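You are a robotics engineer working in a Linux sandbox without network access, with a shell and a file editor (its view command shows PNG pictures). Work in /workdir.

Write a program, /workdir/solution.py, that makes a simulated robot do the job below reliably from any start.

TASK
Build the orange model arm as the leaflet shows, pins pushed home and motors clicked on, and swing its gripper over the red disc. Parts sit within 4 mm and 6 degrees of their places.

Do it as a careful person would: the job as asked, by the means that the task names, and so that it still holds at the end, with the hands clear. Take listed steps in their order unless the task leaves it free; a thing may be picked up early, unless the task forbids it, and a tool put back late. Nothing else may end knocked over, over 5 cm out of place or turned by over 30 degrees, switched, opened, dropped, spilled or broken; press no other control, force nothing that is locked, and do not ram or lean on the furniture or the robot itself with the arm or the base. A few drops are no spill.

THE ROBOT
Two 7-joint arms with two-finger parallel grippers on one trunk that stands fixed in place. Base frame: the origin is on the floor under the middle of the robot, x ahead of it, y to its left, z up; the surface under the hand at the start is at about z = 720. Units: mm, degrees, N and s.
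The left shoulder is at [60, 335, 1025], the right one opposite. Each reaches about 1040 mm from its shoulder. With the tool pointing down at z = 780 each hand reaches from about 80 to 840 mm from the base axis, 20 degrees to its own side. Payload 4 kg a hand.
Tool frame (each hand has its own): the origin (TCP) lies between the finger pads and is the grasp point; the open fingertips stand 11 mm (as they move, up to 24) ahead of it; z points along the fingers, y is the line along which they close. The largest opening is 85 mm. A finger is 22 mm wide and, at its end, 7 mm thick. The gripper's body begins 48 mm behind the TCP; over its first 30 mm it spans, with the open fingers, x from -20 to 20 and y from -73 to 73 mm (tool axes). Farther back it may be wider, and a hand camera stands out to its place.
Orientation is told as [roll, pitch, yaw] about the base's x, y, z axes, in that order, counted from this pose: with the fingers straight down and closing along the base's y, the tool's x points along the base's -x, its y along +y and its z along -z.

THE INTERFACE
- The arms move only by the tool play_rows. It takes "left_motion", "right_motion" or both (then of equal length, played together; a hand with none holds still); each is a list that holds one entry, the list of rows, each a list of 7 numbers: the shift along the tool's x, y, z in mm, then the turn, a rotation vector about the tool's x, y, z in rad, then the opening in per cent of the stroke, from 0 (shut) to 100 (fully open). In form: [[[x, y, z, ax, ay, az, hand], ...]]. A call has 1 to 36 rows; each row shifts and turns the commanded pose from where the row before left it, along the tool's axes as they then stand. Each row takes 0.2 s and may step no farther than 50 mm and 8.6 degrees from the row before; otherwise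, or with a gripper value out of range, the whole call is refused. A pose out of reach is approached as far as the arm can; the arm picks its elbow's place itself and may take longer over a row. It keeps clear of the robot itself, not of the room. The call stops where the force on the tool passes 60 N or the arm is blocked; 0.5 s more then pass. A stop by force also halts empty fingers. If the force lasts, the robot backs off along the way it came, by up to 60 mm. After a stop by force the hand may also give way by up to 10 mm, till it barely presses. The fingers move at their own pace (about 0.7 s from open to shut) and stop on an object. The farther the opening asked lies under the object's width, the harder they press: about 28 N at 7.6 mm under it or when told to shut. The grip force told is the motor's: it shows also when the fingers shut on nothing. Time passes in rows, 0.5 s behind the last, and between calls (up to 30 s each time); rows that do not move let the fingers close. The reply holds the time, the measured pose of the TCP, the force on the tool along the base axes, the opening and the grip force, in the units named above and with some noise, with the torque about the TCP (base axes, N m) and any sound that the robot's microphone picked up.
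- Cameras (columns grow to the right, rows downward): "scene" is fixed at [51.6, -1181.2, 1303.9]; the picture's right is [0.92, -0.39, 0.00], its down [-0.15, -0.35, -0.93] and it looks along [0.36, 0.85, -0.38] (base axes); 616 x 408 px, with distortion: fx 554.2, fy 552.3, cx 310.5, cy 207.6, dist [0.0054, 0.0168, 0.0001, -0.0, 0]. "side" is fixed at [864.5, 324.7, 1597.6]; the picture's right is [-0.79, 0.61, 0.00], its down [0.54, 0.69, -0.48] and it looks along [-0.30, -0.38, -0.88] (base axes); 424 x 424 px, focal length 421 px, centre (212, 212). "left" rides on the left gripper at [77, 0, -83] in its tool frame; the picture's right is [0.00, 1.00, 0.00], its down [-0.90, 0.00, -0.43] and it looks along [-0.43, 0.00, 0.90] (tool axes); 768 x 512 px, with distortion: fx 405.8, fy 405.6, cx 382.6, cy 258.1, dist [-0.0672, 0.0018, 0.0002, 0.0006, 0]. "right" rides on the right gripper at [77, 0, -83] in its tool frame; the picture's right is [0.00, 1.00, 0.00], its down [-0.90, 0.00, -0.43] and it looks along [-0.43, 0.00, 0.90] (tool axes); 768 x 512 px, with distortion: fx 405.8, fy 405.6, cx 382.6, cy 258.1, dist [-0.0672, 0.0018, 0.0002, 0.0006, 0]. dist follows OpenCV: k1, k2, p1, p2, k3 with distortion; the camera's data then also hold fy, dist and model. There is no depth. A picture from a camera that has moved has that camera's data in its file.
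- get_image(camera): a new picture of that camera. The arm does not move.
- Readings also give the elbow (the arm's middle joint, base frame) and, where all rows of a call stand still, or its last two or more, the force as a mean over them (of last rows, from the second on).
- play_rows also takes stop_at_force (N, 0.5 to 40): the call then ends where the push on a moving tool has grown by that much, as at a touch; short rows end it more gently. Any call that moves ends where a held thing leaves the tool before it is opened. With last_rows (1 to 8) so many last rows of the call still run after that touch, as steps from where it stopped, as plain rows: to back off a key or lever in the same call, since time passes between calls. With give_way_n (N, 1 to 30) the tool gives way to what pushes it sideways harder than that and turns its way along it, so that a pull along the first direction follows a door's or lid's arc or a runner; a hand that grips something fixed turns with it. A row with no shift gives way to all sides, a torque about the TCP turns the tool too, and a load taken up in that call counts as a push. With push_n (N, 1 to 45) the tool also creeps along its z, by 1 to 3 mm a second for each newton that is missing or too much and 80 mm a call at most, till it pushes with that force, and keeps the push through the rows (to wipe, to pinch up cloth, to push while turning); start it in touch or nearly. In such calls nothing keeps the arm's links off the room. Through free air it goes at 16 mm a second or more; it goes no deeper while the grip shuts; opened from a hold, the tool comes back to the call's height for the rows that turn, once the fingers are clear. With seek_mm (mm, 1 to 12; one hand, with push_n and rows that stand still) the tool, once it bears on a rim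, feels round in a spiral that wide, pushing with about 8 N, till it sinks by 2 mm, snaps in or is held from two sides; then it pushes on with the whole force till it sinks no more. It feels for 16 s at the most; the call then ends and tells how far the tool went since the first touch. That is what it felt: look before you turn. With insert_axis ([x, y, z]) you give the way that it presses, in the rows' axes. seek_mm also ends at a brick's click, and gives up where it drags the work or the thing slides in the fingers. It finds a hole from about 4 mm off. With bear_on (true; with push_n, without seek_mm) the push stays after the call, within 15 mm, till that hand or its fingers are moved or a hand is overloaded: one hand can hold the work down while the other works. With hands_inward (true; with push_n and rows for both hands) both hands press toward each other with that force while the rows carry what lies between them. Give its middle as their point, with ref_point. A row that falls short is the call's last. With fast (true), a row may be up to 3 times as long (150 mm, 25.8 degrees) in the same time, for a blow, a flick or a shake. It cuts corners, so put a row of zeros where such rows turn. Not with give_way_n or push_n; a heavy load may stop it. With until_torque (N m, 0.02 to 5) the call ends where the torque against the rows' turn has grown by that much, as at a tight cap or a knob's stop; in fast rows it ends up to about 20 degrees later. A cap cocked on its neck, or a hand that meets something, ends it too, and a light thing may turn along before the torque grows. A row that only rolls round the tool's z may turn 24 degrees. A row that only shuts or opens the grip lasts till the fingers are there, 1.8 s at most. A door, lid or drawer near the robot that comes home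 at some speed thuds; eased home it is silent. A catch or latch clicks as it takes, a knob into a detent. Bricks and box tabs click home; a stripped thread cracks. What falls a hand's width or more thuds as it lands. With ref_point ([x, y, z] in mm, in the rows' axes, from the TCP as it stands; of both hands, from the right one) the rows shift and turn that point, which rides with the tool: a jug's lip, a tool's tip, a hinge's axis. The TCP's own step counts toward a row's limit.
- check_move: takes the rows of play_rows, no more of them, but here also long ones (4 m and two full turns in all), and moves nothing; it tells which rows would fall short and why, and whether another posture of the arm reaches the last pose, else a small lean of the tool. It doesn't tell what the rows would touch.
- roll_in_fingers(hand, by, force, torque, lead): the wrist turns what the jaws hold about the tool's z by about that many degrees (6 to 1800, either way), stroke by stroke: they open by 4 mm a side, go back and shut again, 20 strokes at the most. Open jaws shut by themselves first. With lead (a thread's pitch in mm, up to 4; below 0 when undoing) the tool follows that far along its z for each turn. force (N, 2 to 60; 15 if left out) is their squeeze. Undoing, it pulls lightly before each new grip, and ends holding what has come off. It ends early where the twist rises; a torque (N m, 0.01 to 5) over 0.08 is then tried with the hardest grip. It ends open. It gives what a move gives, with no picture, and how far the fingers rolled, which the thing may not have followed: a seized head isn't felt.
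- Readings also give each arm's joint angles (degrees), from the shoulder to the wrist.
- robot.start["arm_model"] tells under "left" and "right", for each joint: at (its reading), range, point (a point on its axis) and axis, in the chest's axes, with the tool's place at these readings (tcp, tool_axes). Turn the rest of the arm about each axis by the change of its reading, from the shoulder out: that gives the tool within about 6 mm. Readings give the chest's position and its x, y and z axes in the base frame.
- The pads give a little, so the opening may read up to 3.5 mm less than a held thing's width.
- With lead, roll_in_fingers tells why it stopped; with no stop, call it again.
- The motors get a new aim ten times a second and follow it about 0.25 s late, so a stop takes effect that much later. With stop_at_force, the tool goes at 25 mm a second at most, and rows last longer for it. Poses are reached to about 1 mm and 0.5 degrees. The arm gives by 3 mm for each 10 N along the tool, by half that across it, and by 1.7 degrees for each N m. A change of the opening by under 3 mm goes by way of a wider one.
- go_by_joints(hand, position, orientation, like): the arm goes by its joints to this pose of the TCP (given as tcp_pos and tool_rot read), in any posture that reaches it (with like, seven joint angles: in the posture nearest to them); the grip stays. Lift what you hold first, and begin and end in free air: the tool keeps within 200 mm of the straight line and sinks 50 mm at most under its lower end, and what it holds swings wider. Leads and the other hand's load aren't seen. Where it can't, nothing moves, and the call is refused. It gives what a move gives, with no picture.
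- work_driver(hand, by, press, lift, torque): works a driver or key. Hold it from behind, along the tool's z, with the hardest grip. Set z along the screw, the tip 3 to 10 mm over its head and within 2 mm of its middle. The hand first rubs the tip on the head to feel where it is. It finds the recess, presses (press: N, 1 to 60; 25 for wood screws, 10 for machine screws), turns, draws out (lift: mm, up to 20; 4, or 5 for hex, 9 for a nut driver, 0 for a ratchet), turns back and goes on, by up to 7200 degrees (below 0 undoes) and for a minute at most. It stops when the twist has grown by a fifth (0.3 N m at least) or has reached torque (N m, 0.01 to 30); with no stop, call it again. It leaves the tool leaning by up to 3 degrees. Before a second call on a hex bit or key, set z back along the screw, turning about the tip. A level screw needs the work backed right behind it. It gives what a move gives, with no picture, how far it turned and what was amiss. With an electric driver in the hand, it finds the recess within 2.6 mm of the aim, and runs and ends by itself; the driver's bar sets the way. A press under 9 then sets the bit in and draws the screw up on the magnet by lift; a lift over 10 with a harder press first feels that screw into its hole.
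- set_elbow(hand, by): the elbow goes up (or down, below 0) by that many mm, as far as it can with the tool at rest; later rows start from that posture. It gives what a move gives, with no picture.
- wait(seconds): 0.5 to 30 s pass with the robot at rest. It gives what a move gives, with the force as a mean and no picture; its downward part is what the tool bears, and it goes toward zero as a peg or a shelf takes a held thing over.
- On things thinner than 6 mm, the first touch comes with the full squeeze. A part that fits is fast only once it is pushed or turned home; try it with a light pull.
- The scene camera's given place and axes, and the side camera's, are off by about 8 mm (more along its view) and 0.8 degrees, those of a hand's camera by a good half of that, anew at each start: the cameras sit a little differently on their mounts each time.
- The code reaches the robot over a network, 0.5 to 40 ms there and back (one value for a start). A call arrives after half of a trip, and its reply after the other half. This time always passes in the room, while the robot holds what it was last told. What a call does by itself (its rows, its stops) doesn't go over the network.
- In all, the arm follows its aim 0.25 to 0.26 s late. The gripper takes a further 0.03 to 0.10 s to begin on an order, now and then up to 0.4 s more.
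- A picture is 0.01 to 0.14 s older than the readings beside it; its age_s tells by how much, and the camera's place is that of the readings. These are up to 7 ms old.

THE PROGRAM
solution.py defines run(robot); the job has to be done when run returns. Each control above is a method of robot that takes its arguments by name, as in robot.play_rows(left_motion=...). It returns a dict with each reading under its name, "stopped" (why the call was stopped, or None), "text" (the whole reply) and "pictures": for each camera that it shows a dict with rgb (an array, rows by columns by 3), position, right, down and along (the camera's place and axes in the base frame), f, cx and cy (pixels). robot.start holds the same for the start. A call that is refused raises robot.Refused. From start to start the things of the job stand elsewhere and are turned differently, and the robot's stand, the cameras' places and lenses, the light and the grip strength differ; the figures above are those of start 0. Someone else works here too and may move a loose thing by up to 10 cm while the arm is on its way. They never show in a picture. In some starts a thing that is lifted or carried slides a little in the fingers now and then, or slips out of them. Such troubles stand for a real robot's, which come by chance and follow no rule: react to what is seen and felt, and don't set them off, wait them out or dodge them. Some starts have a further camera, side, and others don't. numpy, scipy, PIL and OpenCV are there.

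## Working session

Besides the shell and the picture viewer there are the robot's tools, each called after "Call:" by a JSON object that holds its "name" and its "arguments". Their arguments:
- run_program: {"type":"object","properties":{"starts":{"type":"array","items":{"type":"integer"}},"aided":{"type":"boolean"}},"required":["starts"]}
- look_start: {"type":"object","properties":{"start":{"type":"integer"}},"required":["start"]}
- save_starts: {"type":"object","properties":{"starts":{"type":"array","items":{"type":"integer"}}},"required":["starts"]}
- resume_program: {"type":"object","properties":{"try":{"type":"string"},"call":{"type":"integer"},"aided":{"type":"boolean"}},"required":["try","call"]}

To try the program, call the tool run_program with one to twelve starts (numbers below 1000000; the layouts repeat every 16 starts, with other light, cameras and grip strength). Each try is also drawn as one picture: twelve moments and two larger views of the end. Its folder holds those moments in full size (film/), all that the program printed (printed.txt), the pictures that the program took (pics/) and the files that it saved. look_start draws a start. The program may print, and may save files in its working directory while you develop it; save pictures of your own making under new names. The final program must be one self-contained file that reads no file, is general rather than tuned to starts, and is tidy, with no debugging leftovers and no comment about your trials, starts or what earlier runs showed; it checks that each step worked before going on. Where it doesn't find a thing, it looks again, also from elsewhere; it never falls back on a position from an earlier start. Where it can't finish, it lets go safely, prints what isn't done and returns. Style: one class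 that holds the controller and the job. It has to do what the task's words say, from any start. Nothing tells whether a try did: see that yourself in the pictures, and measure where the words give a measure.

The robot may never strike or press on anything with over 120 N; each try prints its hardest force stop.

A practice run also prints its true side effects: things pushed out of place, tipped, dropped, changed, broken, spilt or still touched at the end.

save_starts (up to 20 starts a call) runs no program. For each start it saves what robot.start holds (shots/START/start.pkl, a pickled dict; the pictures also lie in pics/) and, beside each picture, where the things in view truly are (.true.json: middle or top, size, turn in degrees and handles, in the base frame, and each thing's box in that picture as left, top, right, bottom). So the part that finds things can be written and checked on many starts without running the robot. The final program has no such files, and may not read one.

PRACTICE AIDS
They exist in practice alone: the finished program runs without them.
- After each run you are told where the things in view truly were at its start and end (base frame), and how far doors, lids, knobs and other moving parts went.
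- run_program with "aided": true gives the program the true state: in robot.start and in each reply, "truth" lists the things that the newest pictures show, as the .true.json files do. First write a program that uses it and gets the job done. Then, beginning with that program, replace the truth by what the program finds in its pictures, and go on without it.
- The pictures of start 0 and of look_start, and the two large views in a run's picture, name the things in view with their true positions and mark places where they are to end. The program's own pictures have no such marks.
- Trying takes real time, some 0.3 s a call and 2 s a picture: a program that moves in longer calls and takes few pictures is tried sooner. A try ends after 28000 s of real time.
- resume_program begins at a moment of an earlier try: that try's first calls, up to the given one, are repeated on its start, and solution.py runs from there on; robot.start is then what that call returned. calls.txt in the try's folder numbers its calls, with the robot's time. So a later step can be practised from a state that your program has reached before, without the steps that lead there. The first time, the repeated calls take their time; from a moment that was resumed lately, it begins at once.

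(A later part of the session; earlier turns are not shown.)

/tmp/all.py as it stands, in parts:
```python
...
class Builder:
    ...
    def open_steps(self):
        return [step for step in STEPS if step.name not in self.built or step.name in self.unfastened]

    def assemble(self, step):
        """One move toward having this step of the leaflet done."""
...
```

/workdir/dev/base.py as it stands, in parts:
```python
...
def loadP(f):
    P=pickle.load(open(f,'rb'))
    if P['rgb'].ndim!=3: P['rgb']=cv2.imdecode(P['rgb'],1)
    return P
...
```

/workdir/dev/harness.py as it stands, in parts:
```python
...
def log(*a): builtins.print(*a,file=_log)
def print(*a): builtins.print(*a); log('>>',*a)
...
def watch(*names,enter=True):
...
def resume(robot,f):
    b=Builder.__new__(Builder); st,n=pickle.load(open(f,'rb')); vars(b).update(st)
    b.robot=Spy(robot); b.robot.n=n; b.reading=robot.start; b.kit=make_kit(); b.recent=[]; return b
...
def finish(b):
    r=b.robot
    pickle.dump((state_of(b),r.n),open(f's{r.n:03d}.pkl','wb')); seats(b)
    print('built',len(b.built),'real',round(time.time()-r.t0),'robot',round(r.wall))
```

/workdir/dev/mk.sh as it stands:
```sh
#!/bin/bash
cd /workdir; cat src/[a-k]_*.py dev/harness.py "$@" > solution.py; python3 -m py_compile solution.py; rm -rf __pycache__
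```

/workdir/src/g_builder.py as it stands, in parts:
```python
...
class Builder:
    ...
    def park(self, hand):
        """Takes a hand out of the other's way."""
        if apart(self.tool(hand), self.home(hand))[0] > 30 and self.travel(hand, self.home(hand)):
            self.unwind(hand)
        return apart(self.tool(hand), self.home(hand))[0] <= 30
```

```bash
cd /workdir && sed -n 295,300p src/g_builder.py; sed -n 1,16p src/h_seeing.py; cat src/i_planning.py src/k_job.py
```

```text
    def park(self, hand):
        """Takes a hand out of the other's way."""
        if apart(self.tool(hand), self.home(hand))[0] > 30 and self.travel(hand, self.home(hand)):
            self.unwind(hand)
        return apart(self.tool(hand), self.home(hand))[0] <= 30

    # ------------------------------------------------------------ seeing

    def view_of(self, hand, picture):
        view, other = make_view(picture), OTHER[hand]
        view.hand, view.tool, view.camera = hand, self.tool(hand), self.tool(hand) @ self.mounts[hand]
        view.screens = [(shape(hand_shape(round(self.width(hand))).solids[:8]), view.tool, 0.5),
                        (hand_shape(round(self.width(other))), self.tool(other), 1.5)]
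        return view

    def look(self, hand):
        """A new picture. The last few are kept until the model is touched again."""
        self.recent = self.recent[-5:] + [self.view_of(hand, self.robot.get_image(camera=hand)["pictures"][hand])]
        return self.recent[-1]

    def look_at(self, target, distance, unlike=(), hands=tuple(SIDE), slants=(10, 30), ways=range(0, 360, 30), name=None,

    # ------------------------------------------------------------ planning

    def seat(self, step):
        """Where a part belongs. The arm is built swung aside, so that it stands clear of the disc."""
        if step.name == "turret" and step.name not in self.built:
            return pose(self.places[step.parent][:3, 3], self.places["plate"][:3, :3]) @ step.seat @ turn(Z, ASIDE)
        return self.places[step.parent] @ step.seat

    def berth(self, step):
        """Where the hand leaves a part: in its seat, or standing proud of it where the fingers need the room."""
        return self.seat(step) @ shift(*(-step.proud * step.way))

    def stance(self, grip, T, cost, clouds, own, path):
        """Checks a tool pose at a part: room for the shut hand along the path, and for the open one to come or go."""
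        shut, room = hand_shape(round(grip.width)), 8.0
        if self.height(shut, T) < 2:
            return None
        for offset in path:
            room = least_gap(shut, shift(*offset) @ T, clouds, room)
            if room < 1.5:
                return None
        options = []
        for spare, extra in zip(grip.spares, (0, 0.2, 0.5)):
            opening, free = min(OPEN, grip.width + spare), room
            for back, cramped in ((0, None), (10, None), (22, None), (35, 3.5), (50, 2.5), (HOVER, 0)):
                free = least_gap(hand_shape(round(opening)), backed(T, back), clouds + [own], free)
                if free < 1.5:
                    break
                if cramped is not None:
                    options.append(SimpleNamespace(grip=grip, pose=T, opening=opening, hover=back,
                                                   cost=cost + extra + cramped + 3 * ramp(free, 8, 1.5)))
            if free == room:
                break
        return min(options, key=lambda option: option.cost, default=None)

    def stances(self, hand, name, P, grips, path=STILL, but=()):
        """For a part at pose P: a floor for the cost of each grip, and a function that gives a grip's best stance."""
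        thing = self.kit[name]
        clouds, own = self.obstacles(name, *but), placed(thing, P)
        poses = P @ thing.twins @ np.array([grip.pose for grip in grips])[:, None]
        costs = self.strain(hand, poses)

        def judge(g, k):
            stance = self.stance(grips[g], poses[g, k], costs[g, k], clouds, own, path)
            if stance:
                stance.twin, ends = thing.twins[k], [backed(stance.pose, stance.hover), shift(*path[-1]) @ stance.pose]
                shunned = any(each == hand and max(apart(end, bad)) < 25 for each, bad in self.shunned for end in ends)
                return None if shunned or np.isinf(self.strain(hand, ends).max()) else stance

        return costs.min(1), functools.lru_cache(None)(lambda g: cheapest(costs[g], functools.partial(judge, g)))

    def way_in(self, step, P):
        """The shifts by which a part stands off its seat on its way in."""
        return [-back * (P[:3, :3] @ step.way) for back in (0, 8, 18, step.depth + 5, step.depth + 30)]

    @staticmethod
    def shortlist(grips, stances, count):
        """The best few stances, each costed with its grip."""
        floors, best = stances
        floors, found = floors + [grip.cost for grip in grips], []
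        for g in np.argsort(floors):
            if np.isinf(floors[g]) or len(found) == count:
                break
            found += [SimpleNamespace(**{**vars(stance), "cost": stance.cost + grips[g].cost})
                      for stance in [best(g)] if stance]
        return found

    def meeting(self, name, giver, given, taken):
        """Where in the air two hands can both hold a part by these tool poses in its axes."""
        apart_axis = aligned(unit(given[:3, 2] - taken[:3, 2]), -SIDE[giver] * Y)
        centred = shift(*-(given[:3, 3] + taken[:3, 3]) / 2)
        poses = np.array([pose(spot) @ turn(Z, yaw) @ turn(Y, pitch) @ apart_axis @ centred
                          for spot in grid((480, 600), (-80, 80), self.table + np.array((150, 300)))
                          for yaw in (-25, 0, 25) for pitch in range(0, 360, 15)])
        costs = (self.strain(giver, poses @ given) + self.strain(OTHER[giver], poses @ taken)
                 + (poses[:, 2, 3] - self.table) / 300)
        clouds, form = self.obstacles(name), hand_shape(50)

        def judge(k):
            P = poses[k]
            ends = {giver: P @ given, OTHER[giver]: P @ taken}
            bodies = [(self.kit[name].form, P)] + [(form, backed(T, back)) for T in ends.values() for back in (0, HOVER)]
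            if (all(min(self.height(body, T), least_gap(body, T, clouds, 31)) > 30 for body, T in bodies)
                    and all(self.strain(hand, backed(T, HOVER)) < np.inf for hand, T in ends.items())):
                return SimpleNamespace(pose=P, cost=costs[k])

        return cheapest(costs, judge)

    def plan_passing(self, name, giver, picks, puts, bound):
        """The best hand-over that leads from one of the picks to one of the other hand's puts."""
        thing = self.kit[name]
        triples = [(pick, put, twin @ put.grip.pose) for pick in picks for put in puts
                   for twin in thing.twins[::2 if thing.is_round else 1]]
        spreads = np.array([angle(pick.grip.pose[:3, 2], taken[:3, 2]) for pick, _, taken in triples])
        costs = np.array([pick.cost + put.cost for pick, put, _ in triples]) + np.where(
            spreads > 55, 3 + (spreads / 90) ** 2, np.inf)

        def judge(k):
            pick, put, taken = triples[k]
            given, opening, room = pick.grip.pose, min(OPEN, put.grip.width + 16), 8.0
            for giving, taking, backs in ((pick.grip.width, opening, ((0, 0), (0, 15), (0, 40))),
                                          (min(OPEN, pick.grip.width + 12), put.grip.width, ((0, 0), (15, 0), (40, 0)))):
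                for giver_back, taker_back in backs:
                    room = gap(hand_shape(round(taking)), inverse(backed(given, giver_back)) @ backed(taken, taker_back),
                               hand_body(2 * round(giving / 2)).cloud, room)
                    if room < 3:
                        return None
            meeting = self.meeting(name, giver, given, taken)
            return meeting and SimpleNamespace(
                hand=giver, pick=pick, taken=hold(taken, put.grip.width), opening=opening,
                meeting=meeting.pose, cost=costs[k] + 2 * ramp(room, 8, 3) + max(meeting.cost - 6, 0) / 4)

        return cheapest(costs, judge, bound, 15)

    def plan(self, name, P, path, grips):
        """How to take a lying part so that it can be brought to pose P: by one hand, or by way of the other."""
        squared, best = [hold(grip.square, grip.width, grip.cost) for grip in grips], None
        picks = {hand: self.stances(hand, name, self.places[name], grips) for hand in SIDE}
        puts = {hand: self.stances(hand, name, P, squared, path) for hand in SIDE}
        for hand in SIDE:
            def judge(g):
                pick = picks[hand][1](g)
                put = pick and puts[hand][1](g)
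                return put and SimpleNamespace(hand=hand, pick=pick, cost=grips[g].cost + pick.cost + put.cost)

            floors = picks[hand][0] + puts[hand][0] + [grip.cost for grip in grips]
            best = cheapest(floors, judge, best.cost if best else np.inf) or best
        for hand in SIDE if grips is self.kit[name].grips and (best is None or best.cost > 8) else ():
            best = self.plan_passing(name, hand, self.shortlist(grips, picks[hand], 25),
                                     self.shortlist(grips, puts[OTHER[hand]], 25), best.cost - 2 if best else np.inf) or best
        return best

    def free_spots(self, name):
        """Poses on the bench, the best first, where a part would lie well clear of the edges and of everything else."""
        thing, plate = self.kit[name], self.places["plate"]
        others = cKDTree(np.vstack([cloud.points[::3, :2] for cloud in self.obstacles(name)]))
        spots = apply(plate, grid(np.arange(-280, 441, 30), np.arange(-190, 171, 30), [0]))
        spots = spots[(spots[:, 0] > 400) & (spots[:, 0] < 750)]
        beside_model = np.linalg.norm(spots - plate[:3, 3], axis=1)
        poses, costs = [], []
        for order, rest in enumerate(thing.rests):
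            for yaw in range(0, 1 if thing.is_round and abs(rest[2, 2]) > 0.99 else 360, 45):
                T = turn(Z, yaw) @ shift(*-apply(rest, thing.form.middle)[:2]) @ rest
                points = spots[:, None] + apply(T, thing.cloud[::len(thing.cloud) // 60])
                flat = apply(inverse(plate), points)[..., :2]
                room = np.minimum(others.query(points[..., :2])[0],
                                  np.minimum(flat - BENCH[0], BENCH[1] - flat).min(-1) - 25).min(1)
                cost = abs(beside_model - 220) / 8 - np.minimum(room, 65) + 15 * min(order, 2)
                for k in [k for k in np.argsort(cost) if room[k] > 15][:5]:
                    poses.append(pose(spots[k]) @ T)
                    costs.append(cost[k])
        return [poses[k] for k in np.argsort(costs)]

    def loose_near(self, form, poses, within, *but):
        """The loose parts, the nearest first, that lie so near to a shape at any of the poses."""
        gaps = {name: min(gap(form, P, placed(self.kit[name], T).points, within) for P in poses)
                for name, T in self.places.items() if name not in (*FIXTURES, *self.built, *but)}
        return sorted((name for name in gaps if gaps[name] < within), key=gaps.get)

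    # ------------------------------------------------------------ the steps

    def open_steps(self):
        return [step for step in STEPS if step.name not in self.built or step.name in self.unfastened]

    def assemble(self, step):
        """One move toward having this step of the leaflet done."""
        for hand in [hand for hand, load in self.held.items() if load.name != step.name]:
            return self.lay_down(hand)
        if step.name in self.unfastened:
            return self.squeeze(step) if step.proud else self.press(step)
        P = self.berth(step)
        path = self.way_in(step, P)
        if not self.held:
            for name in self.missing:
                return self.find(name)
            if self.jolted and self.built:
                return self.inspect(SEATED)
            for name in self.loose_near(self.kit[step.name].form, [shift(*each) @ P for each in path], 4, step.name):
                return self.move_aside(name)
        ready = self.bring(step.name, P, path)
        if ready:
            self.insert(step, *ready)

    def build(self):
        """Works through the steps that are still open, in the leaflet's order."""
        tries = dict.fromkeys(STEP, 0)
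        while self.open_steps():
            step = self.open_steps()[0]
            tries[step.name] += 1
            if tries[step.name] > 18:
                raise Stuck(f"the {step.name} would not go on")
            self.assemble(step)
            if step not in self.open_steps():
                self.shunned = []

    def swing_over(self):
        for _ in range(5):
            if abs(self.swing_left()) < 0.6:
                return
            for hand in list(self.held):
                self.lay_down(hand)
            self.swing()

    def inspect(self, spread):
        """Looks at the model from three sides, measures its parts anew, and reopens the steps that have come undone."""
        views, self.jolted = [], False
        for _ in range(3):
            views += self.look_at(self.middle("plate") + (30 + 6 * len(self.built)) * Z, 300, views, slants=(45, 60))
        doubts = [step for step in STEPS if step.name in self.built
                  and (self.follow(step.name, spread) < SEEN or not self.sits(step, 3))]
        for step in doubts[::-1]:
            if all(STEP[name].parent != step.name for name in self.built):
                self.built.remove(step.name)
                self.check_seat(step)
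                if step.name in self.built and self.sits(step, 2):
                    self.unfastened.discard(step.name)

    def let_go_safely(self, hand):
        """Lays the load on a free patch, or else sets it down where it is."""
        with contextlib.suppress(Stuck):
            self.lay_down(hand)
        if hand in self.held:
            self.move(hand, shift(z=self.table - self.tool(hand)[2, 3]) @ self.aim[hand], 5, stop_at_force=4)
            self.let_go(hand, min(OPEN, self.width(hand) + 12))

    def work(self):
        self.survey(*self.tour())
        for _ in range(4):
            self.build()
            self.swing_over()
            self.inspect(SWUNG)
            if not self.open_steps() and abs(self.swing_left()) < 1.2:
                return
        raise Stuck("the model does not pass its last check")

    def run(self):
        try:
            self.work()
            print("The arm is built, and its gripper hangs over the disc.")
        except (Stuck, self.robot.Refused) as reason:
            print(f"Stopped: {reason}.")
            print("Not done:", *(f"the {step.name};" for step in self.open_steps()), "the swing over the disc.")
        with contextlib.suppress(self.robot.Refused):
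            for hand in list(self.held):
                self.let_go_safely(hand)
            for hand in SIDE:
                self.park(hand)
```

```bash
cd /workdir && cat src/j_handling.py
```

```text
    # ------------------------------------------------------------ handling

    def let_go(self, hand, opening, back=HOVER):
        """Opens the fingers, leaves the load where it is, and draws back."""
        load = self.held.pop(hand, None)
        if load:
            self.places[load.name] = self.tool(hand) @ inverse(load.pose)
        self.set_fingers(hand, opening)
        self.move(hand, backed(self.aim[hand], 25), 9)
        self.move(hand, backed(self.aim[hand], back - 25))

    def hover(self, hand, stance):
        """Brings an empty hand before a stance, with the other out of its way. False if it doesn't get there."""
        self.park(OTHER[hand])
        self.set_fingers(hand, stance.opening)
        return self.travel(hand, backed(stance.pose, stance.hover), stance.pose)

    def clasp(self, hand, name, T, grip, back=HOVER):
        """Goes from hovering to tool pose T and shuts the fingers. False if they don't close on the part."""
        if self.creep(hand, T, T[:3, 2], (22, 6)):
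            opening = self.opening[hand]
            self.set_fingers(hand, 0)
            if abs(self.width(hand) - grip.width) < 5:
                self.held[hand] = SimpleNamespace(name=name, **vars(hold(grip.square, grip.width)))
                return True
            self.set_fingers(hand, opening)
        self.let_go(hand, self.opening[hand], back)
        return False

    def take(self, hand, name, pick):
        """Picks up a lying part, after a last look at it."""
        if not self.hover(hand, pick):
            return False
        view, before = self.look(hand), self.places[name]
        found = self.refine(name, [view], before, RESTING, NEAR)
        if found.share < 0.3:  # The fingers hide it.
            found.pose = before
        elif found.score < FOUND:
            self.lose(name)
            return False
        self.places[name] = found.pose
        self.check_around([view], name)
        if self.missing or misfit(self.kit[name], before, found.pose) > 4:
            return False
        if not self.clasp(hand, name, found.pose @ inverse(before) @ pick.pose, pick.grip, pick.hover):
            self.lose(name)
            return False
        P, step, lift = self.places.pop(name), STEP[name], 25 * Z
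        if step.parent in ("plate", *self.built) and self.off_seat(step, P)[1] < 6:
            lift = -(self.seat(step)[:3, :3] @ step.way) * (step.depth + 15)
        if self.move(hand, shift(*lift) @ self.aim[hand], 9):
            self.follow_load(hand, [self.look(hand)])
        return hand in self.held

    def follow_load(self, hand, views):
        """Measures how a part sits in the fingers, also after it has slid. Gives how well the views show it."""
        load = self.held[hand]
        thing, tool = self.kit[load.name], self.tool(hand)
        T = tool @ inverse(load.pose)
        found = self.refine(load.name, views, T, GRIPPED, NEAR, tool)
        if found.score < SURE:
            turns = [tool @ turn(Y, degrees) @ inverse(load.pose)
                     for degrees in (0, *np.arange(-72, 73, min(6, 300 / thing.form.radius)))]
            spots = grid(np.arange(-24, 25, 2), [0], np.arange(-10, 31, 2)) @ tool[:3, :3].T
            for P in [P for view in views for P in match([view], thing, turns, spots, 4, self.scenery(load.name), 2, 8)]:
                found = max(found, self.refine(load.name, views, P, GRIPPED, NEAR, tool),
                            key=lambda each: each.score - min(misfit(thing, T, each.pose) / 100, 0.1))
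        if found.score > SEEN:
            load.pose = inverse(found.pose) @ tool
        return found.score

    def pass_over(self, giver, passing):
        """Hands the load to the other hand."""
        taker, load = OTHER[giver], self.held[giver]
        self.set_fingers(taker, passing.opening)
        if not (self.park(taker) and self.travel(giver, passing.meeting @ load.pose)):
            return False
        planned, views = load.pose, [self.look(giver)]
        self.follow_load(giver, views)
        if misfit(self.kit[load.name], inverse(planned), inverse(load.pose)) > 3:
            return False
        T = self.tool(giver) @ inverse(load.pose) @ passing.taken.pose
        if not (self.travel(taker, backed(T, HOVER), backed(T, 10)) and giver in self.held):
            return False
        views.append(self.look(taker))
        self.follow_load(giver, views)
        found = self.refine(load.name, views[1:], self.tool(giver) @ inverse(load.pose), (2, 2, 2, 1, 1, 1))
        if not self.clasp(taker, load.name, found.pose @ passing.taken.pose, passing.taken):
            return False
        self.held.pop(giver, None)
        self.let_go(giver, min(OPEN, load.width + 12))
        return self.park(giver)

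    def bring(self, name, P, path):
        """One move toward holding a part so that it can be put at pose P. Gives hand and stance once it can."""
        hand, grips = self.holder(name), self.kit[name].grips
        if hand is None:
            plan = self.plan(name, P, path, grips) or self.plan(name, P, path, leaning(grips))
            if plan is None:
                return self.move_aside(name) if self.best_stance(name, P, grips, path) else self.clear_seat(name, P, grips, path)
            if not self.take(plan.hand, name, plan.pick):
                return None
            hand = plan.hand
        load = self.held[hand]
        put = self.stances(hand, name, P, [load], path)[1](0)
        if put is None or put.cost > 7:
            puts = self.shortlist(grips, self.stances(OTHER[hand], name, P, grips, path), 25)
            passing = self.plan_passing(name, hand, [SimpleNamespace(grip=load, cost=0)], puts,
                                        put.cost - 2 if put else np.inf)
            if passing:
                self.pass_over(hand, passing)
                return None
        if put is None:
            self.lay_down(hand)
        return put and (hand, put)

    def lay_down(self, hand):
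        """Lays the load on a free patch of the table, in whichever way this grip allows."""
        load = self.held[hand]
        path = [back * Z for back in (0, 10, 30)]
        for (lift, bound), P in itertools.product(((0, 7), (5, 9), (12, np.inf)), self.free_spots(load.name)):
            put = self.stances(hand, load.name, shift(z=lift) @ P, [load], path)[1](0)
            if put and put.cost < bound and self.park(OTHER[hand]) and self.travel(hand, shift(z=30) @ put.pose, put.pose):
                self.follow_load(hand, [self.look(hand)])
                drop = self.clearance(hand, self.tool(hand), [], np.inf)
                self.move(hand, shift(z=-drop - 1 + lift / 6) @ self.tool(hand), 5, stop_at_force=4)
                self.let_go(hand, put.opening, put.hover)
                if load.name in self.places:
                    found = self.settle_on(load.name, [self.look(hand)], P @ put.twin)
                    self.places[load.name] = found.pose
                    if found.score < FOUND:
                        self.lose(load.name)
            if hand not in self.held:
                return
        raise Stuck(f"there is no room to lay down the {load.name}")

    def best_stance(self, name, P, grips, path=STILL, but=()):
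        """The hand and the stance that suit a part at pose P best, or None."""
        options = [(hand, stance) for hand in SIDE
                   for stance in self.shortlist(grips, self.stances(hand, name, P, grips, path, but), 8)]
        return min(options, key=lambda entry: entry[1].cost, default=None)

    def in_the_way(self, name, P, grips, path=STILL, tried=()):
        """A loose part that has to go before a hand has room at a part at pose P, or None if that wouldn't help."""
        near = self.loose_near(self.kit[name].form, [P], 100, name, *tried)
        return next((each for k, each in enumerate(near) if self.best_stance(name, P, grips, path, near[:k + 1])), None)

    def clear_seat(self, name, P, grips, path):
        neighbour = self.in_the_way(name, P, grips, path)
        if neighbour is None:
            raise Stuck(f"there is no room for the hand at the seat of the {name}")
        self.move_aside(neighbour)

    def move_aside(self, name, tried=()):
        """Takes a loose part by any grip and lays it on a free patch, or else makes room for that."""
        grips, P = self.kit[name].grips, self.places[name]
        option = self.best_stance(name, P, grips) or self.best_stance(name, P, leaning(grips))
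        if option is None:
            neighbour = self.in_the_way(name, P, grips, tried=tried)
            return self.move_aside(neighbour, (name, *tried)) if neighbour else self.rake(name)
        if self.take(option[0], name, option[1]):
            self.lay_down(option[0])

    def rake(self, name):
        """Pushes a part that leaves the fingers no room into the open, with the shut fingertips."""
        thing, P, clouds = self.kit[name], self.places[name], self.obstacles(name)
        own, tips = placed(thing, P), hold(np.eye(4), 0, 0, (0,))

        def room(way):
            flat = apply(inverse(self.places["plate"]), own.middle + way)[:2]
            return min(np.minimum(flat - BENCH[0], BENCH[1] - flat).min() - 60, 0) + sum(
                least_gap(thing.form, shift(*(part * way + 1.5 * Z)) @ P, clouds, 40 * part) / part for part in (0.1, 0.3, 0.6, 1))

        def judge(k):
            T = poses[k % len(poses)]
            if gap(hand_shape(0), T, own.points, 0) < -2:
                while gap(hand_shape(0), T, own.points, 4) < 3:
                    T = shift(*(-2 * unit(way))) @ T
                stance = self.stance(tips, T, costs[k], clouds, own, [part * way for part in (0, 0.3, 0.6, 1)])
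                return stance and SimpleNamespace(hand=list(SIDE)[k // len(poses)], **vars(stance))

        top = own.points[:, 2].max() - self.table
        ways = sorted(45 * ROUND[:, :3, 0], key=room, reverse=True)
        for way in ways[2 * len(self.shunned) % 12:][:12]:
            tries = list(itertools.product((0.2, 0.5, 0.8), (0, -15, 15), (0, -25, 25), (0, -25, 25), range(0, 360, 90)))
            poses = [from_angles(np.r_[own.middle[:2], self.table + part * top] + aside * np.cross(Z, unit(way)),
                                 (roll, pitch, heading(way) + yaw)) @ shift(z=-fingertip(0))
                     for part, aside, roll, pitch, yaw in tries]
            costs = np.concatenate([self.strain(hand, poses) + [4 * part + abs(aside) / 10 for part, aside, *_ in tries]
                                    for hand in SIDE])
            stance = cheapest(costs, judge, enough=10)
            if stance:
                break
        else:
            raise Stuck(f"the {name} lies where no hand can get at it")
        if self.hover(stance.hand, stance):
            if self.creep(stance.hand, stance.pose, stance.pose[:3, 2], (22, 6)):
                self.move(stance.hand, shift(*way) @ stance.pose, 5, stop_at_force=10)
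                self.move(stance.hand, shift(*(-3 * unit(way))) @ self.aim[stance.hand])
                self.places[name] = shift(*(self.tool(stance.hand) - stance.pose)[:2, 3]) @ P
            self.let_go(stance.hand, 0, stance.hover)
            self.shunned.append((stance.hand, stance.pose))
            self.lose(name)

    # ------------------------------------------------------------ putting together

    def follow(self, name, spread=SEATED):
        """Measures a built part anew; whatever stands on it goes along. Gives how well the recent views show it."""
        thing, T = self.kit[name], self.places[name]
        found = self.refine(name, self.recent, T, spread, NEAR, pose(T[:3, 3]))
        if found.score < SURE and found.share > 0.2 and name in SWINGING:
            turns = [self.swung(degrees) @ T for degrees in (0, *np.arange(-30, 31, 1.5))]
            for P in match(self.recent[-3:], thing, turns, grid((-3, 0, 3), (-3, 0, 3), [0]), 2)[:2]:
                found = max(found, self.refine(name, self.recent, P, spread, axes=pose(P[:3, 3])),
                            key=lambda each: each.score - min(misfit(thing, T, each.pose) / 100, 0.1))
        if found.score > SEEN and found.share > 0.3:
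            self.shift_built(name, found.pose @ inverse(T))
        return found.score * (found.share > 0.3)

    def swung(self, degrees):
        """The change of pose by a swing about the pedestal."""
        axis = pose(self.middle("pedestal"))
        return axis @ turn(Z, degrees) @ inverse(axis)

    def shift_built(self, name, change):
        self.places[name] = change @ self.places[name]
        for each in STEPS:
            if each.parent == name and each.name in self.built:
                self.shift_built(each.name, change)

    def follow_chain(self, name, spread=SEATED):
        """Measures a built part and all that it stands on, from the plate up."""
        if name != "plate":
            self.follow_chain(STEP[name].parent, spread)
            self.follow(name, spread)

    def off_seat(self, step, T):
        """How far a part at T stands out of its seat and beside it (mm), and how far it is turned from it (degrees)."""
        thing, own = self.kit[step.name], inverse(self.seat(step)) @ T
        out = -own[:3, 3] @ step.way
        turned = (angle(own[:3, 2], Z) if thing.is_round or step.name == "turret"
                  else min(apart(own, twin)[1] for twin in thing.twins))
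        return out, np.linalg.norm(own[:3, 3] + out * step.way), turned

    def sits(self, step, slack):
        """Whether a part is in its seat, standing out of it by less than the slack."""
        out, beside, turned = self.off_seat(step, self.places[step.name])
        return out < slack and beside < 6 and turned < 12

    def seen_at_seat(self, step, least=FOUND):
        """Whether the recent views show a part at its seat. It counts as built if it sits there, as loose if it sticks."""
        best = NOTHING
        for out in np.arange(0, step.depth + step.proud + 5, step.proud or 6):
            P = self.seat(step) @ shift(*(-out * step.way))
            found = self.refine(step.name, self.recent, P, (1.5, 1.5, 1.5, 2, 2, 3), NEAR)
            best = found if found.score > best.score + 0.03 else best
            if best.score > SURE:
                break
        if best.score > least:
            self.places[step.name] = best.pose
            if self.sits(step, 17 if step.proud else 6 if step.clicks else 3.5):
                self.built.append(step.name)
                if step.proud or step.clicks:
                    self.unfastened.add(step.name)
                else:  # Its seat tells its height better than a picture does.
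                    self.places[step.name][2, 3] = self.seat(step)[2, 3]
                    self.follow(step.name)
        return best.score > least

    def check_seat(self, step):
        """Measures a part that was left at its seat, from further sides if there is any doubt."""
        for count in range(3):
            if count:
                self.look_at(self.middle(step.name, self.seat(step)), 240, self.recent, slants=(35, 55), name=step.name)
            if step.parent != "plate":
                self.follow(step.parent)
            seen = self.seen_at_seat(step, GLARING if step.proud and count == 2 else FOUND)
            if step.name in self.built or seen and count:
                return
        self.lose(step.name)

    def line_up(self, step, hand):
        """Measures the load and its seat, with the other hand looking on where one view isn't enough. False if unseen."""
        def measure():
            return self.follow_load(hand, views), 1.0 if step.parent == "plate" else self.follow(step.parent)

        views = [self.look(hand)]
        scores = (0, 0) if step.depth > 25 or self.misses[step.name] else measure()
        if min(scores) < FOUND:
            tip = step.way * ((self.kit[step.name].form.points @ step.way).max() - step.depth - 10)
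            views += self.look_at(apply(self.berth(step), tip), 230, slants=(45, 60, 75), name=step.name,
                                  along=self.tool(hand)[:3, 1])
            if not self.park(OTHER[hand]) or hand not in self.held:
                return False
            scores = measure()
        if scores[0] < SEEN:
            self.lay_down(hand)
        elif scores[1] < SEEN:
            self.misses[step.name] += 1
            if self.misses[step.name] > 3:
                self.lose(step.parent)
        return min(scores) >= SEEN

    def push_in(self, step, hand, T, way):
        """Pushes the load along the way to tool pose T, yielding to what rubs it sideways. Gives the mm it stays short."""
        def short():
            return (T[:3, 3] - self.tool(hand)[:3, 3]) @ way

        def busy():
            return hand in self.held and (short() > 2.5 or step.clicks and self.clicks == clicks)

        clicks, end, left = self.clicks, shift(*(way * (0 if step.proud else 1.5))) @ T, np.inf
        self.move(hand, end, 4, stop_at_force=step.force)
        while busy() and short() < left - 1.5:
            left = short()
            self.play(hand, [self.aim[hand]] * 2)
            felt = np.array(self.reading.get(hand + "_mean force", self.reading[hand + "_force"]))
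            aside = felt - (felt @ way) * way
            nudge = shift(*(1.5 * unit(aside) * (np.linalg.norm(aside) > 0.6)))
            end = nudge @ end
            self.move(hand, nudge @ shift(*(-3 * way)) @ self.aim[hand])
            self.move(hand, end, 2.5, stop_at_force=step.force)
        if busy() and step.force > 3:
            self.play(hand, [self.aim[hand]] * 3, push_n=14 if step.clicks else 8, seek_mm=4,
                      insert_axis=[float(v) for v in way @ self.aim[hand][:3, :3]])
        return short()

    def lean(self, name, hand, way):
        """By how many mm a built part has leant away from a push, which takes too little force to be felt."""
        T, foot, views = self.places[name], pose(self.places["pedestal"][:3, 3]), [self.look(hand)]
        leant = [foot @ turn(np.cross(Z, way), degrees) @ inverse(foot) @ T for degrees in (0, 2.5, 5, 7.5)]
        for count in range(2):
            if count:
                views += self.look_at(self.middle(name), 260, slants=(30, 45), name=name)
                self.park(OTHER[hand])
            found = max((self.refine(name, views, P, SWAYED, NEAR) for P in leant), key=lambda each: each.score)
            if found.score > FOUND:
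                break
        self.recent = []
        return (found.pose - T)[:3, 3] @ way

    def insert(self, step, hand, put):
        """Brings the held part before its seat, lines it up by eye, and pushes it in by feel."""
        load, hover = self.held[hand], shift(*self.way_in(step, self.berth(step))[-1]) @ put.pose
        if not (self.park(OTHER[hand]) and self.travel(hand, hover, put.pose) and self.line_up(step, hand)):
            return
        P, misses = self.berth(step), self.misses[step.name]
        T, way = P @ put.twin @ load.pose, P[:3, :3] @ step.way
        if sum(apart(T, put.pose)) > 10:
            return
        if step.proud:  # A pin that comes too high lifts the outer part of the joint and runs into the inner one.
            T = shift(z=(-0.4, -1.3, -0.4, -2.2, 0.6)[misses % 5]) @ T
        elif misses > 1:
            T = shift(*(P @ turn(Z, 135 * misses))[:3, 0] * 1.5) @ T
        clicks, self.recent = self.clicks, []
        self.creep(hand, shift(*(-way * (step.depth + 2))) @ T, way, (8, 3))
        short = self.push_in(step, hand, T, way) if hand in self.held else np.inf
        clicked = step.clicks and self.clicks > clicks
        slack = 4 if step.proud else np.inf if clicked else max(2.5, 0.55 * step.depth - 2)
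        if hand not in self.held or short > slack or step.proud and short + self.lean(step.parent, hand, way) > 7:
            self.misses[step.name] += 1
            self.move(hand, shift(*(-way * max(step.depth + 20 - short, 15))) @ self.aim[hand], 6)
            if hand in self.held and self.misses[step.name] == 5:  # Begin afresh with this part.
                self.lay_down(hand)
                if step.name in self.places:
                    self.lose(step.name)
            return
        self.let_go(hand, put.opening, put.hover)
        self.look(hand)
        self.check_seat(step)
        if clicked:
            self.unfastened.discard(step.name)

    def approach(self, name, grips, path=STILL):
        """Brings a hand to one of the tool poses at a built part, after a last look. Gives the hand, or None."""
        P = self.seat(STEP[name]) if STEP[name].proud else self.places[name]
        option = self.best_stance(name, P, grips, path)
        if option is None:
            return self.clear_seat(name, P, grips, path)
        hand, stance = option
        if not self.hover(hand, stance):
            return None
        anchor = STEP[name].parent if STEP[name].proud else name
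        before = self.places[anchor]
        self.look(hand)
        self.follow(anchor)
        T, self.recent = self.places[anchor] @ inverse(before) @ stance.pose, []
        if self.creep(hand, T, T[:3, 2], (22, 6)):
            return hand
        self.let_go(hand, stance.opening, stance.hover)

    def squeeze(self, step):
        """Pushes a pin in with one finger, then shuts the fingers across its head and the far side of the joint."""
        way = self.seat(step)[:3, :3] @ step.way
        grips = [hold(shift(z=-1) @ aligned(Y, Z) @ turn(Z, roll) @ shift(z=bite - fingertip(74)), 74, cost, (0,))
                 for roll in (0, 180) for bite, cost in ((7, 0), (3, 1))]
        path = [0 * way, 9 * way, 21 * way]
        if not self.best_stance(step.name, self.seat(step), grips, path):
            return self.press(step)
        hand = self.approach(step.name, grips, path)
        if hand:
            start = self.aim[hand]
            self.move(hand, shift(*(21 * way)) @ start, 4, stop_at_force=3)
            self.move(hand, backed(shift(*(8.6 * way)) @ start, fingertip(49) - fingertip(74)), 6)
            self.set_fingers(hand, 0)
            if 44 < self.width(hand) < 49.5:
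                self.unfastened.remove(step.name)
                self.places[step.name] = self.seat(step)
            self.let_go(hand, 68)
            self.look(hand)
            self.follow_chain(step.name)

    def press(self, step):
        """Presses with the shut fingertips: a motor till it clicks on, a pin till its head meets the joint."""
        way = self.seat(step)[:3, :3] @ step.way
        grips = [hold(aligned(Z, step.way) @ shift(z=-37.8 - lean / 9) @ turn(X, lean) @ shift(z=-fingertip(0)), 0, 0, (0,))
                 for lean in (0, 15, 30, 45)]
        hand = self.approach(step.name, grips, [0 * way, 18 * way])
        if hand:
            self.move(hand, shift(*(22 * way)) @ self.aim[hand], 3, stop_at_force=20 if step.clicks else 3)
            self.move(hand, shift(*(-5 * way)) @ self.aim[hand])
            self.unfastened.remove(step.name)
            self.places[step.name] = self.seat(step)
            self.let_go(hand, 0)
            self.look(hand)
            self.follow_chain(step.name)

    def swing_left(self):
        """By how many degrees the arm has yet to swing for its gripper to hang over the middle of the disc."""
        axis = self.middle("pedestal")
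        return (heading(self.middle("disc") - axis) - heading(self.middle("gripper") - axis) + 180) % 360 - 180

    def swing(self):
        """Leads the end of the forearm round the pedestal, loosely between the fingers."""
        grips = [hold(shift(155, 0, 13) @ turn(Y, 180 + lean) @ turn(Z, roll) @ shift(z=5 - fingertip(36)), 36)
                 for lean in (0, -15, 15) for roll in (0, 180)]
        hand = self.approach("forearm", grips)
        if hand:
            axis, degrees, start = self.middle("pedestal"), self.swing_left(), self.aim[hand]
            self.set_fingers(hand, 35)
            parts = np.linspace(0, degrees + 0.6 * np.sign(degrees), int(abs(degrees) / 1.5) + 2)[1:]
            self.play(hand, [self.swung(part) @ start for part in parts], stop_at_force=8)
            self.shift_built("turret", self.swung(heading(self.tool(hand)[:3, 3] - axis) - heading(start[:3, 3] - axis)))
            self.let_go(hand, 56)
            self.look(hand)
            self.follow("forearm", SWUNG)
            self.follow("gripper")
```

```bash
cd /workdir && cat dev/harness.py dev/ld.py dev/dry.py dev/hl.py; ls runs | tail -30
```

```text
# ================= dev harness
import pickle,time,os,traceback,copy,builtins,warnings; warnings.filterwarnings('ignore',message='Gimbal')
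np.set_printoptions(suppress=True,linewidth=200,precision=1)
_log=open('log.txt','w',buffering=1)
def log(*a): builtins.print(*a,file=_log)
def print(*a): builtins.print(*a); log('>>',*a)
STATE=('arms','aim','opening','mounts','table','unknown_height','places','held','missing','built','clicks','unfastened','shunned','misses','jolted')
class Spy:
    def __init__(s,r): s.r=r; s.start=r.start; s.Refused=r.Refused; s.n=0; s.t=0; s.t0=time.time(); s.wall=0; s.depth=0
    def __getattr__(s,name):
        f=getattr(s.r,name)
        def call(**kw):
            t=time.time(); pad='  '*s.depth
            try: L=f(**kw)
            except s.Refused as e: log(pad,'REFUSED',name,str(e)[:200]); s.n+=1; raise
            s.wall+=time.time()-t; s.n+=1; s.t=L.get('time',s.t)
            if name=='check_move':
                if any('fall short' in k and v for k,v in L.items()): log(pad,'check:',L['text'][:300].replace('\n',' | '))
            elif name!='get_image':
                h=kw.get('hand') or ('left' if 'left_motion' in kw else 'right')
                extra=[l[:260] for l in L['text'].split('\n') if not any(l.startswith(k) for k in('time','left_','right_','chest')) and 'joints allow' not in l]
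                opt={k:(np.round(v,2).tolist()) for k,v in kw.items() if 'motion' not in k and k!='hand'}
                log(pad,f"#{s.n} {s.t:.0f}s/{time.time()-t:.1f} {h[0]} {len(kw.get(h+'_motion',[[]])[0])}",opt or '',L[h+'_tcp_pos'],L[h+'_tool_rot'],'F',L.get(h+'_mean force',L[h+'_force']),'w',L[h+'_grip_width'],L[h+'_gripper_force'],*extra,'J',np.round(L[h+'_joint angles']).astype(int))
            return L
        return call
def state_of(b): return {k:getattr(b,k) for k in STATE}
def dump_view(b,hand,P,name):
    P=dict(P); P['last']={k:v for k,v in b.reading.items() if k!='pictures'}; P['cam']=hand
    P['state']=state_of(b)
    P['rgb']=cv2.imencode('.png',P['rgb'])[1]
    pickle.dump(P,open(name+'.pkl','wb'))
_view_of=Builder.view_of
def view_of(b,hand,P):
    v=_view_of(b,hand,P); v.name=f'v{b.robot.n:03d}{hand[0]}'
    if isinstance(b.robot,Spy): dump_view(b,hand,P,v.name); log('  '*b.robot.depth,'pic',v.name)
    return v
Builder.view_of=view_of
def brief(x):
    if isinstance(x,np.ndarray) and x.shape==(4,4): return f'<{x[:3,3]} {Rotation.from_matrix(x[:3,:3]).as_euler("xyz",degrees=True)}>'
    if isinstance(x,SimpleNamespace):
        if hasattr(x,'image'): return getattr(x,'name','view')
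        if hasattr(x,'parent'): return x.name
        return '{'+' '.join(f'{k}={brief(v)}' for k,v in vars(x).items() if not callable(v))+'}'
    if isinstance(x,(list,tuple)): return '['+' '.join(brief(v) for v in x[:6])+']'
    if isinstance(x,(float,np.floating)): return f'{x:.2f}'
    return str(x)[:80]
def watch(*names,enter=True):
    for n in names:
        def mk(n,f):
            def g(b,*a,**k):
                r=b.robot; t=time.time(); w=r.wall
                if enter:
                    log('  '*r.depth+f'{n}(',*[brief(x) for x in a],f') @{r.n}')
                    if n in('assemble','swing','inspect'): pickle.dump((state_of(b),r.n),open(f's{r.n:03d}.pkl','wb'))
                r.depth+=1
                try: out=f(b,*a,**k)
                finally: r.depth-=1
                if enter: log('  '*r.depth+f'={n}',brief(out),f'cpu {time.time()-t-r.wall+w:.1f}')
                else: log('  '*r.depth+f'{n}(',*[brief(x) for x in a[:2]],') =',brief(out),f'cpu {time.time()-t-r.wall+w:.1f}')
                return out
            return g
        if hasattr(Builder,n): setattr(Builder,n,mk(n,getattr(Builder,n)))
def resume(robot,f):
    b=Builder.__new__(Builder); st,n=pickle.load(open(f,'rb')); vars(b).update(st)
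    b.robot=Spy(robot); b.robot.n=n; b.reading=robot.start; b.kit=make_kit(); b.recent=[]; return b
watch('find_fixture','tour','survey','find','assemble','take','pass_over','lay_down','move_aside','rake','right_way_up','clear_seat','inspect','insert','follow_load','follow','lose','look_at','check_seat','approach','squeeze','press','swing','line_up','push_in','lean'); watch('recognise','plan','plan_passing',enter=False)
_refine=Builder.refine
def refine(b,name,views,T,*a,**k):
    r=_refine(b,name,views,T,*a,**k)
    import sys
    if sys._getframe(1).f_code.co_name not in('settle_on','polish','<listcomp>','recognise','survey'):
        d=to_step(inverse(T)@r.pose); log('  '*b.robot.depth,'refine',name,f'{r.score:.2f} {r.share:.2f}',brief(r.pose),'d',d[:3],d[3:]*57.3)
    return r
Builder.refine=refine

def seats(b):
    for n in b.built: log('   seat',n,np.array(b.off_seat(STEP[n],b.places[n])),brief(b.places[n]))
def finish(b):
    r=b.robot
    pickle.dump((state_of(b),r.n),open(f's{r.n:03d}.pkl','wb')); seats(b)
    print('built',len(b.built),'real',round(time.time()-r.t0),'robot',round(r.wall))
exec(open('/workdir/dev/base.py').read())
def load(run,name):
    """builder in the state it had at a picture, and that view"""
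    f=glob.glob(f'/workdir/runs/{run}/v{name}*.pkl')[0]
    P=loadP(f); b=Builder.__new__(Builder); vars(b).update(P['state']); b.kit=make_kit(); b.recent=[]
    return b,bview(b,f)
def also(b,run,name):
    r=b.reading; v=bview(b,glob.glob(f'/workdir/runs/{run}/v{name}*.pkl')[0]); b.reading=r; return v
def br(T): return f'<{T[:3,3].round(1)} {Rotation.from_matrix(T[:3,:3]).as_euler("xyz",degrees=True).round(1)}>'
def st(run,n):
    b=Builder.__new__(Builder); s,n=pickle.load(open(f'/workdir/runs/{run}/s{n}.pkl','rb')); vars(b).update(s); b.kit=make_kit(); b.recent=[]
    b.reading={}
    for h in SIDE:
        b.reading[h+'_tcp_pos']=b.aim[h][:3,3]; b.reading[h+'_tool_rot']=to_angles(b.aim[h]); b.reading[h+'_grip_width']=b.opening[h]
    return b
# kinematic dry run of the whole job with perfect vision
__name__='x'
exec(open('dev/t16.py').read())
import traceback
_pr=Fake.play_rows
def play_rows(s,**kw):
    L=_pr(s,**kw); L['text']='heard: snap' if kw.get('stop_at_force') else ''; L['stopped']=None
    for h in SIDE:
        if h+'_motion' in kw and L[h+'_grip_width']<1: L[h+'_grip_width']=s.obj[h]
    for h in SIDE: L[h+'_joint angles']=postures(measure_arm(s.start,h),from_angles(L[h+'_tcp_pos'],L[h+'_tool_rot'])).joints[0,USUAL]
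    s.t=getattr(s,'t',0)+0.7+0.2*len(next(v for k,v in kw.items() if 'motion' in k)[0])
    return L
Fake.play_rows=play_rows
Builder.look=lambda b,h: b.recent.append(SimpleNamespace(hand=h,tool=b.tool(h),camera=b.tool(h)@CAMERA)) or b.recent[-1]
Builder.refine=lambda b,n,v,T,*a,**k: SimpleNamespace(pose=T,score=0.9,share=1.0)
Builder.check_around=lambda *a:None
_cl=Builder.clasp
def clasp(b,h,n,T,g,*a): b.robot.obj[h]=g.width; return _cl(b,h,n,T,g,*a)
Builder.clasp=clasp
_sq=Builder.squeeze
def squeeze(b,s): b.robot.obj=dict.fromkeys(SIDE,47.6); return _sq(b,s)
Builder.squeeze=squeeze
ev=[]
def note(n,f):
    g=getattr(Builder,n)
    def w(b,*a,**k):
        r=g(b,*a,**k); s=f(b,a,r)
        if s: ev.append(s)
        return r
    setattr(Builder,n,w)
def tl(T): return round(angle(T[:3,2],-Z))
_tr=Builder.travel
def travel(b,h,g,*e):
    t=time.time(); n=b.robot.rows; r=_tr(b,h,g,*e)
    if not r: ev.append(f'FAIL({h[0]},{g[:3,3].round()},{to_angles(g).round()})')
    elif time.time()-t>1.5: ev.append(f'(detour {time.time()-t:.0f}s {b.robot.rows-n}r)')
    return r
Builder.travel=travel
note('take',lambda b,a,r: f'\n   {a[1]} {a[0][0]}{tl(a[2].pose)}/{a[2].cost:.1f}')
note('pass_over',lambda b,a,r: f'pass{r}')
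note('look_at',lambda b,a,r: f'eye {r[0].hand[0]}{angle(r[0].camera[:3,2],-Z):.0f}/{angle(r[0].camera[:3,2],b.tool(OTHER[r[0].hand])[:3,1]):.0f}' if r else 'NO EYE')
note('lay_down',lambda b,a,r: 'laid')
note('insert',lambda b,a,r: f'-> {a[1][0]}{tl(a[2].pose)}/{a[2].cost:.1f}')
note('approach',lambda b,a,r: r and f'+{a[0]} {r[0]}{tl(b.aim[r])}')
if __name__=='x':
  for k in map(int,sys.argv[1:]):
    b=from_truth(k); b.robot.obj=dict.fromkeys(SIDE,0); t=time.time(); ev.clear()
    try: b.build(); b.swing(); ev.append(f'left {b.swing_left():.1f}')
    except Stuck as e: ev.append('STUCK '+str(e))
    except Exception: ev.append(traceback.format_exc())
    out=[o.strip()[:170] for o in ' '.join(ev).split('\n   ') if not __import__('re').fullmatch(r'[a-z ]+ [lr](0|15)/[01]\.\d -> [lr](0|15)/[012]\.\d',o.strip())][:12]
    print('layout',k,b.places['plate'][:2,3],f'calls {b.robot.n} sim {b.robot.t:.0f} cpu {time.time()-t:.0f}:',' | '.join(out),flush=True)
# high-level log: hl.py RUN from [to]
import sys,re
run=sys.argv[1]; a=int(sys.argv[2]); z=int(sys.argv[3]) if len(sys.argv)>3 else 10**6
n=0
for l in open(f'/workdir/runs/{run}/log.txt'):
    m=re.search(r'@(\d+)\s*$',l) or re.match(r'\s*#(\d+)',l)
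    if m: n=int(m[1])
    if not a<=n<=z: continue
    s=l.strip()
    if s.startswith(('#','pic','refine','follow','=follow','look_at','=look_at','=assemble','line_up','=line_up','=insert','check:','=lose','=move_aside','=make_room','=lay_down','=check_seat','seat')):
        if not(s.startswith('#') and ('stopped' in s or 'heard' in s)): continue
        l=re.sub(r' J \[.*','',l); l=re.sub(r"\{'stop_at_force': (\d+)\}",r'sf\1',l); l=re.sub(r'stopped in row.*','STOP',l)
    l=re.sub(r'\{grip=\{.*?square=<[^>]*>\}','{',l); l=re.sub(r'\s+',' ',l.strip()); l=re.sub(r'\[ ','[',l); l=re.sub(r'(\d)\.\d\b',r'\1',l)
    print(l[:int(sys.argv[4]) if len(sys.argv)>4 else 150])
023_start3
023_start4
023_start5
023_start6
023_start7
023_start9
024_start1
024_start10
024_start11
024_start12
024_start13
024_start2
024_start4
024_start5
024_start6
024_start7
024_start8
024_start9
025_start48
025_start49
025_start50
025_start51
025_start52
025_start53
025_start54
025_start55
025_start58
025_start60
025_start62
025_start63
```

```bash
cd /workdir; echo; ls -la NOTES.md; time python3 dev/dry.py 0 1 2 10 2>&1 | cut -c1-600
```

```text
-rw-r--r-- 1 agent agent 4376 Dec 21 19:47 NOTES.md
layout 0 [575.  10.] calls 260 sim 496 cpu 47:  | lower arm r44/4.9 passTrue eye r60/30 -> l0/0.5 | shoulder pin r40/5.7 -> r21/3.6 +shoulder pin r45 | forearm r0/0.0 eye l75/151 -> r0/1.5 | elbow pin l25/3.7 -> l0/2.2 +elbow pin l45 | gripper r0/0.8 eye l60/30 -> r0/0.1 +forearm r0 left -0.6
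layout 1 [675. -40.] calls 268 sim 515 cpu 48:  | turret l45/8.0 passTrue -> r15/0.3 | lower arm l45/7.5 passTrue eye l60/135 -> r15/0.3 | shoulder pin l40/4.6 -> l15/2.7 +shoulder pin r45 | forearm r16/0.4 eye l60/150 -> r0/0.2 | elbow pin r25/4.2 -> r15/2.7 +elbow pin r45 | gripper r45/2.6 eye l60/30 -> r45/4.5 +forearm r0 left -0.6
layout 2 [575. -90.] calls 268 sim 509 cpu 54:  | lower arm l1/0.0 passTrue eye l60/30 -> r0/0.2 | shoulder pin l5/4.7 passTrue -> r21/2.3 +shoulder pin r45 | forearm r0/0.0 eye l75/164 -> r0/1.2 | elbow pin r25/4.4 (detour 2s 25r) -> r0/2.1 +elbow pin r45 | gripper r0/1.0 eye l60/150 -> r0/0.0 +forearm r0 left -0.6
layout 10 [575. -90.] calls 254 sim 476 cpu 58:  | lower arm l1/0.6 passTrue eye l60/30 -> r0/0.2 | shoulder pin r40/5.4 -> r21/3.3 +shoulder pin r45 | forearm r0/0.0 eye l75/164 -> r0/1.2 | elbow pin r25/4.4 -> r0/2.1 +elbow pin r45 | gripper r15/0.2 eye l75/164 -> r15/1.4 +forearm r0 left -0.6
real	3m28.661s
user	3m27.742s
sys	0m0.772s
```

```bash
cd /workdir && ls runs/025_start54 | grep '^s' | tr '\n' ' '; grep -n '#44[0-9]\|#45[0-9]\|#46[0-9]' runs/025_start54/log.txt | cut -c1-220 | head -40; sed -n 440,470p runs/025_start54/calls.txt | cut -c1-120
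```

```text
s042.pkl s063.pkl s094.pkl s100.pkl s108.pkl s123.pkl s131.pkl s143.pkl s169.pkl s1770.pkl s185.pkl s195.pkl s208.pkl s214.pkl s224.pkl s257.pkl s267.pkl s299.pkl s311.pkl s335.pkl s351.pkl s361.pkl s374.pkl s380.pkl s390.pkl s414.pkl s446.pkl s466.pkl s477.pkl s488.pkl s499.pkl s510.pkl s521.pkl s532.pkl s543.pkl s554.pkl s565.pkl s576.pkl s587.pkl s598.pkl s609.pkl s620.pkl s631.pkl solution.py 903:     #440 794s/1.0 r 1 {'stop_at_force': 6} [470.9, -98.9, 879.5] [-45.4, -0.3, -179.5] F [0.5, 0.7, -0.5] w 43.3 0.0 J [  0  36  -2 112 -62  52  48]
904:     #441 795s/1.6 r 2  [471.0, -98.8, 879.9] [-45.5, -0.2, -179.5] F [-0.36, 0.5, 0.65] w 28.1 39.8 J [  0  36  -2 112 -62  52  48]
905:     #442 796s/1.3 l 2  [488.7, -58.1, 860.3] [-28.0, 38.0, 48.7] F [0.15, -0.34, -0.11] w 43.7 0.1 J [-18  73 -78 102  60  30  52]
906:     #443 797s/1.5 l 3  [489.1, -42.0, 876.6] [-28.1, 37.9, 48.7] F [1.1, 0.3, 0.8] w 43.7 0.2 J [-21  73 -80 102  58  33  53]
907:     #444 798s/1.1 l 3  [489.4, -9.1, 908.0] [-28.1, 38.0, 48.7] F [-0.1, -0.3, -0.5] w 43.7 0.1 J [-26  71 -85 103  54  38  57]
908:     #446 802s/3.4 l 16  [442.8, 520.1, 1113.5] [0.0, 0.1, 69.9] F [-0.2, 0.3, -0.5] w 43.7 0.2 J [-69  42 -94  74  43 104  97]
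913:     #448 807s/5.4 r 21  [628.4, 68.8, 937.7] [-0.6, -14.9, 65.4] F [-0.3, 0.8, -1.4] w 28.1 40.4 J [  46   52   37   54  -40   72 -129]
917:         #451 811s/3.5 l 15  [512.5, 63.2, 878.1] [0.3, -49.8, -0.1] F [-0.1, 0.1, -0.2] w 43.7 0.1 J [ 13  50 -56 124 111  77  41]
918:         #453 814s/1.9 l 7  [545.9, 135.2, 882.2] [-39.3, -39.9, 6.2] F [0.4, -0.7, 0.1] w 43.7 0.1 J [-40  60 -68 130 155  28  46]
919:         #454 815s/1.4 l 2  [545.9, 134.8, 882.1] [-39.3, -39.9, 6.2] F [-0.08, -0.04, 0.08] w 85.0 0.1 J [-40  60 -68 130 155  28  46]
440 793.5 s play_rows
441 794.9 s play_rows
442 796.0 s play_rows
443 797.2 s play_rows
444 798.3 s play_rows
445 798.5 s check_move
446 802.3 s play_rows
447 802.4 s check_move
448 807.2 s play_rows
449 807.2 s get_image
450 807.7 s check_move
451 811.4 s play_rows
452 811.5 s check_move
453 813.5 s play_rows
454 814.9 s play_rows
455 814.9 s get_image
456 815.1 s check_move
457 815.3 s check_move
458 815.4 s check_move
459 815.5 s check_move
460 815.6 s check_move
461 815.8 s check_move
462 815.9 s check_move
463 816.0 s check_move
464 816.3 s check_move
465 816.6 s check_move
466 816.9 s check_move
467 817.1 s check_move
468 817.2 s check_move
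469 817.4 s check_move
470 817.5 s check_move
```

```bash
cd /workdir && python3 - <<'E'
__name__='x'
exec(open('dev/ld.py').read())
P=loadP(glob.glob('runs/025_start54/v455*.pkl')[0])
pickle.dump((P['state'],455),open('/workdir/dev/st455.pkl','wb'))
print(P['state']['built'],P['state']['held'].keys())
E
cat > dev/x7.py <<'E'
watch('unwind','park')
def run(robot):
    b=resume(robot,'/workdir/dev/st455.pkl')
    try:
        print(b.park('left'))
        step=b.open_steps()[0]
        for _ in range(3):
            if step in b.open_steps(): b.assemble(step)
    except Exception as e: log(traceback.format_exc()); print('EXC',repr(e))
    finish(b)
E
bash dev/mk.sh dev/x7.py
```

```text
['pedestal', 'post', 'turret', 'cradle', 'black motor', 'disc'] dict_keys(['right'])
```

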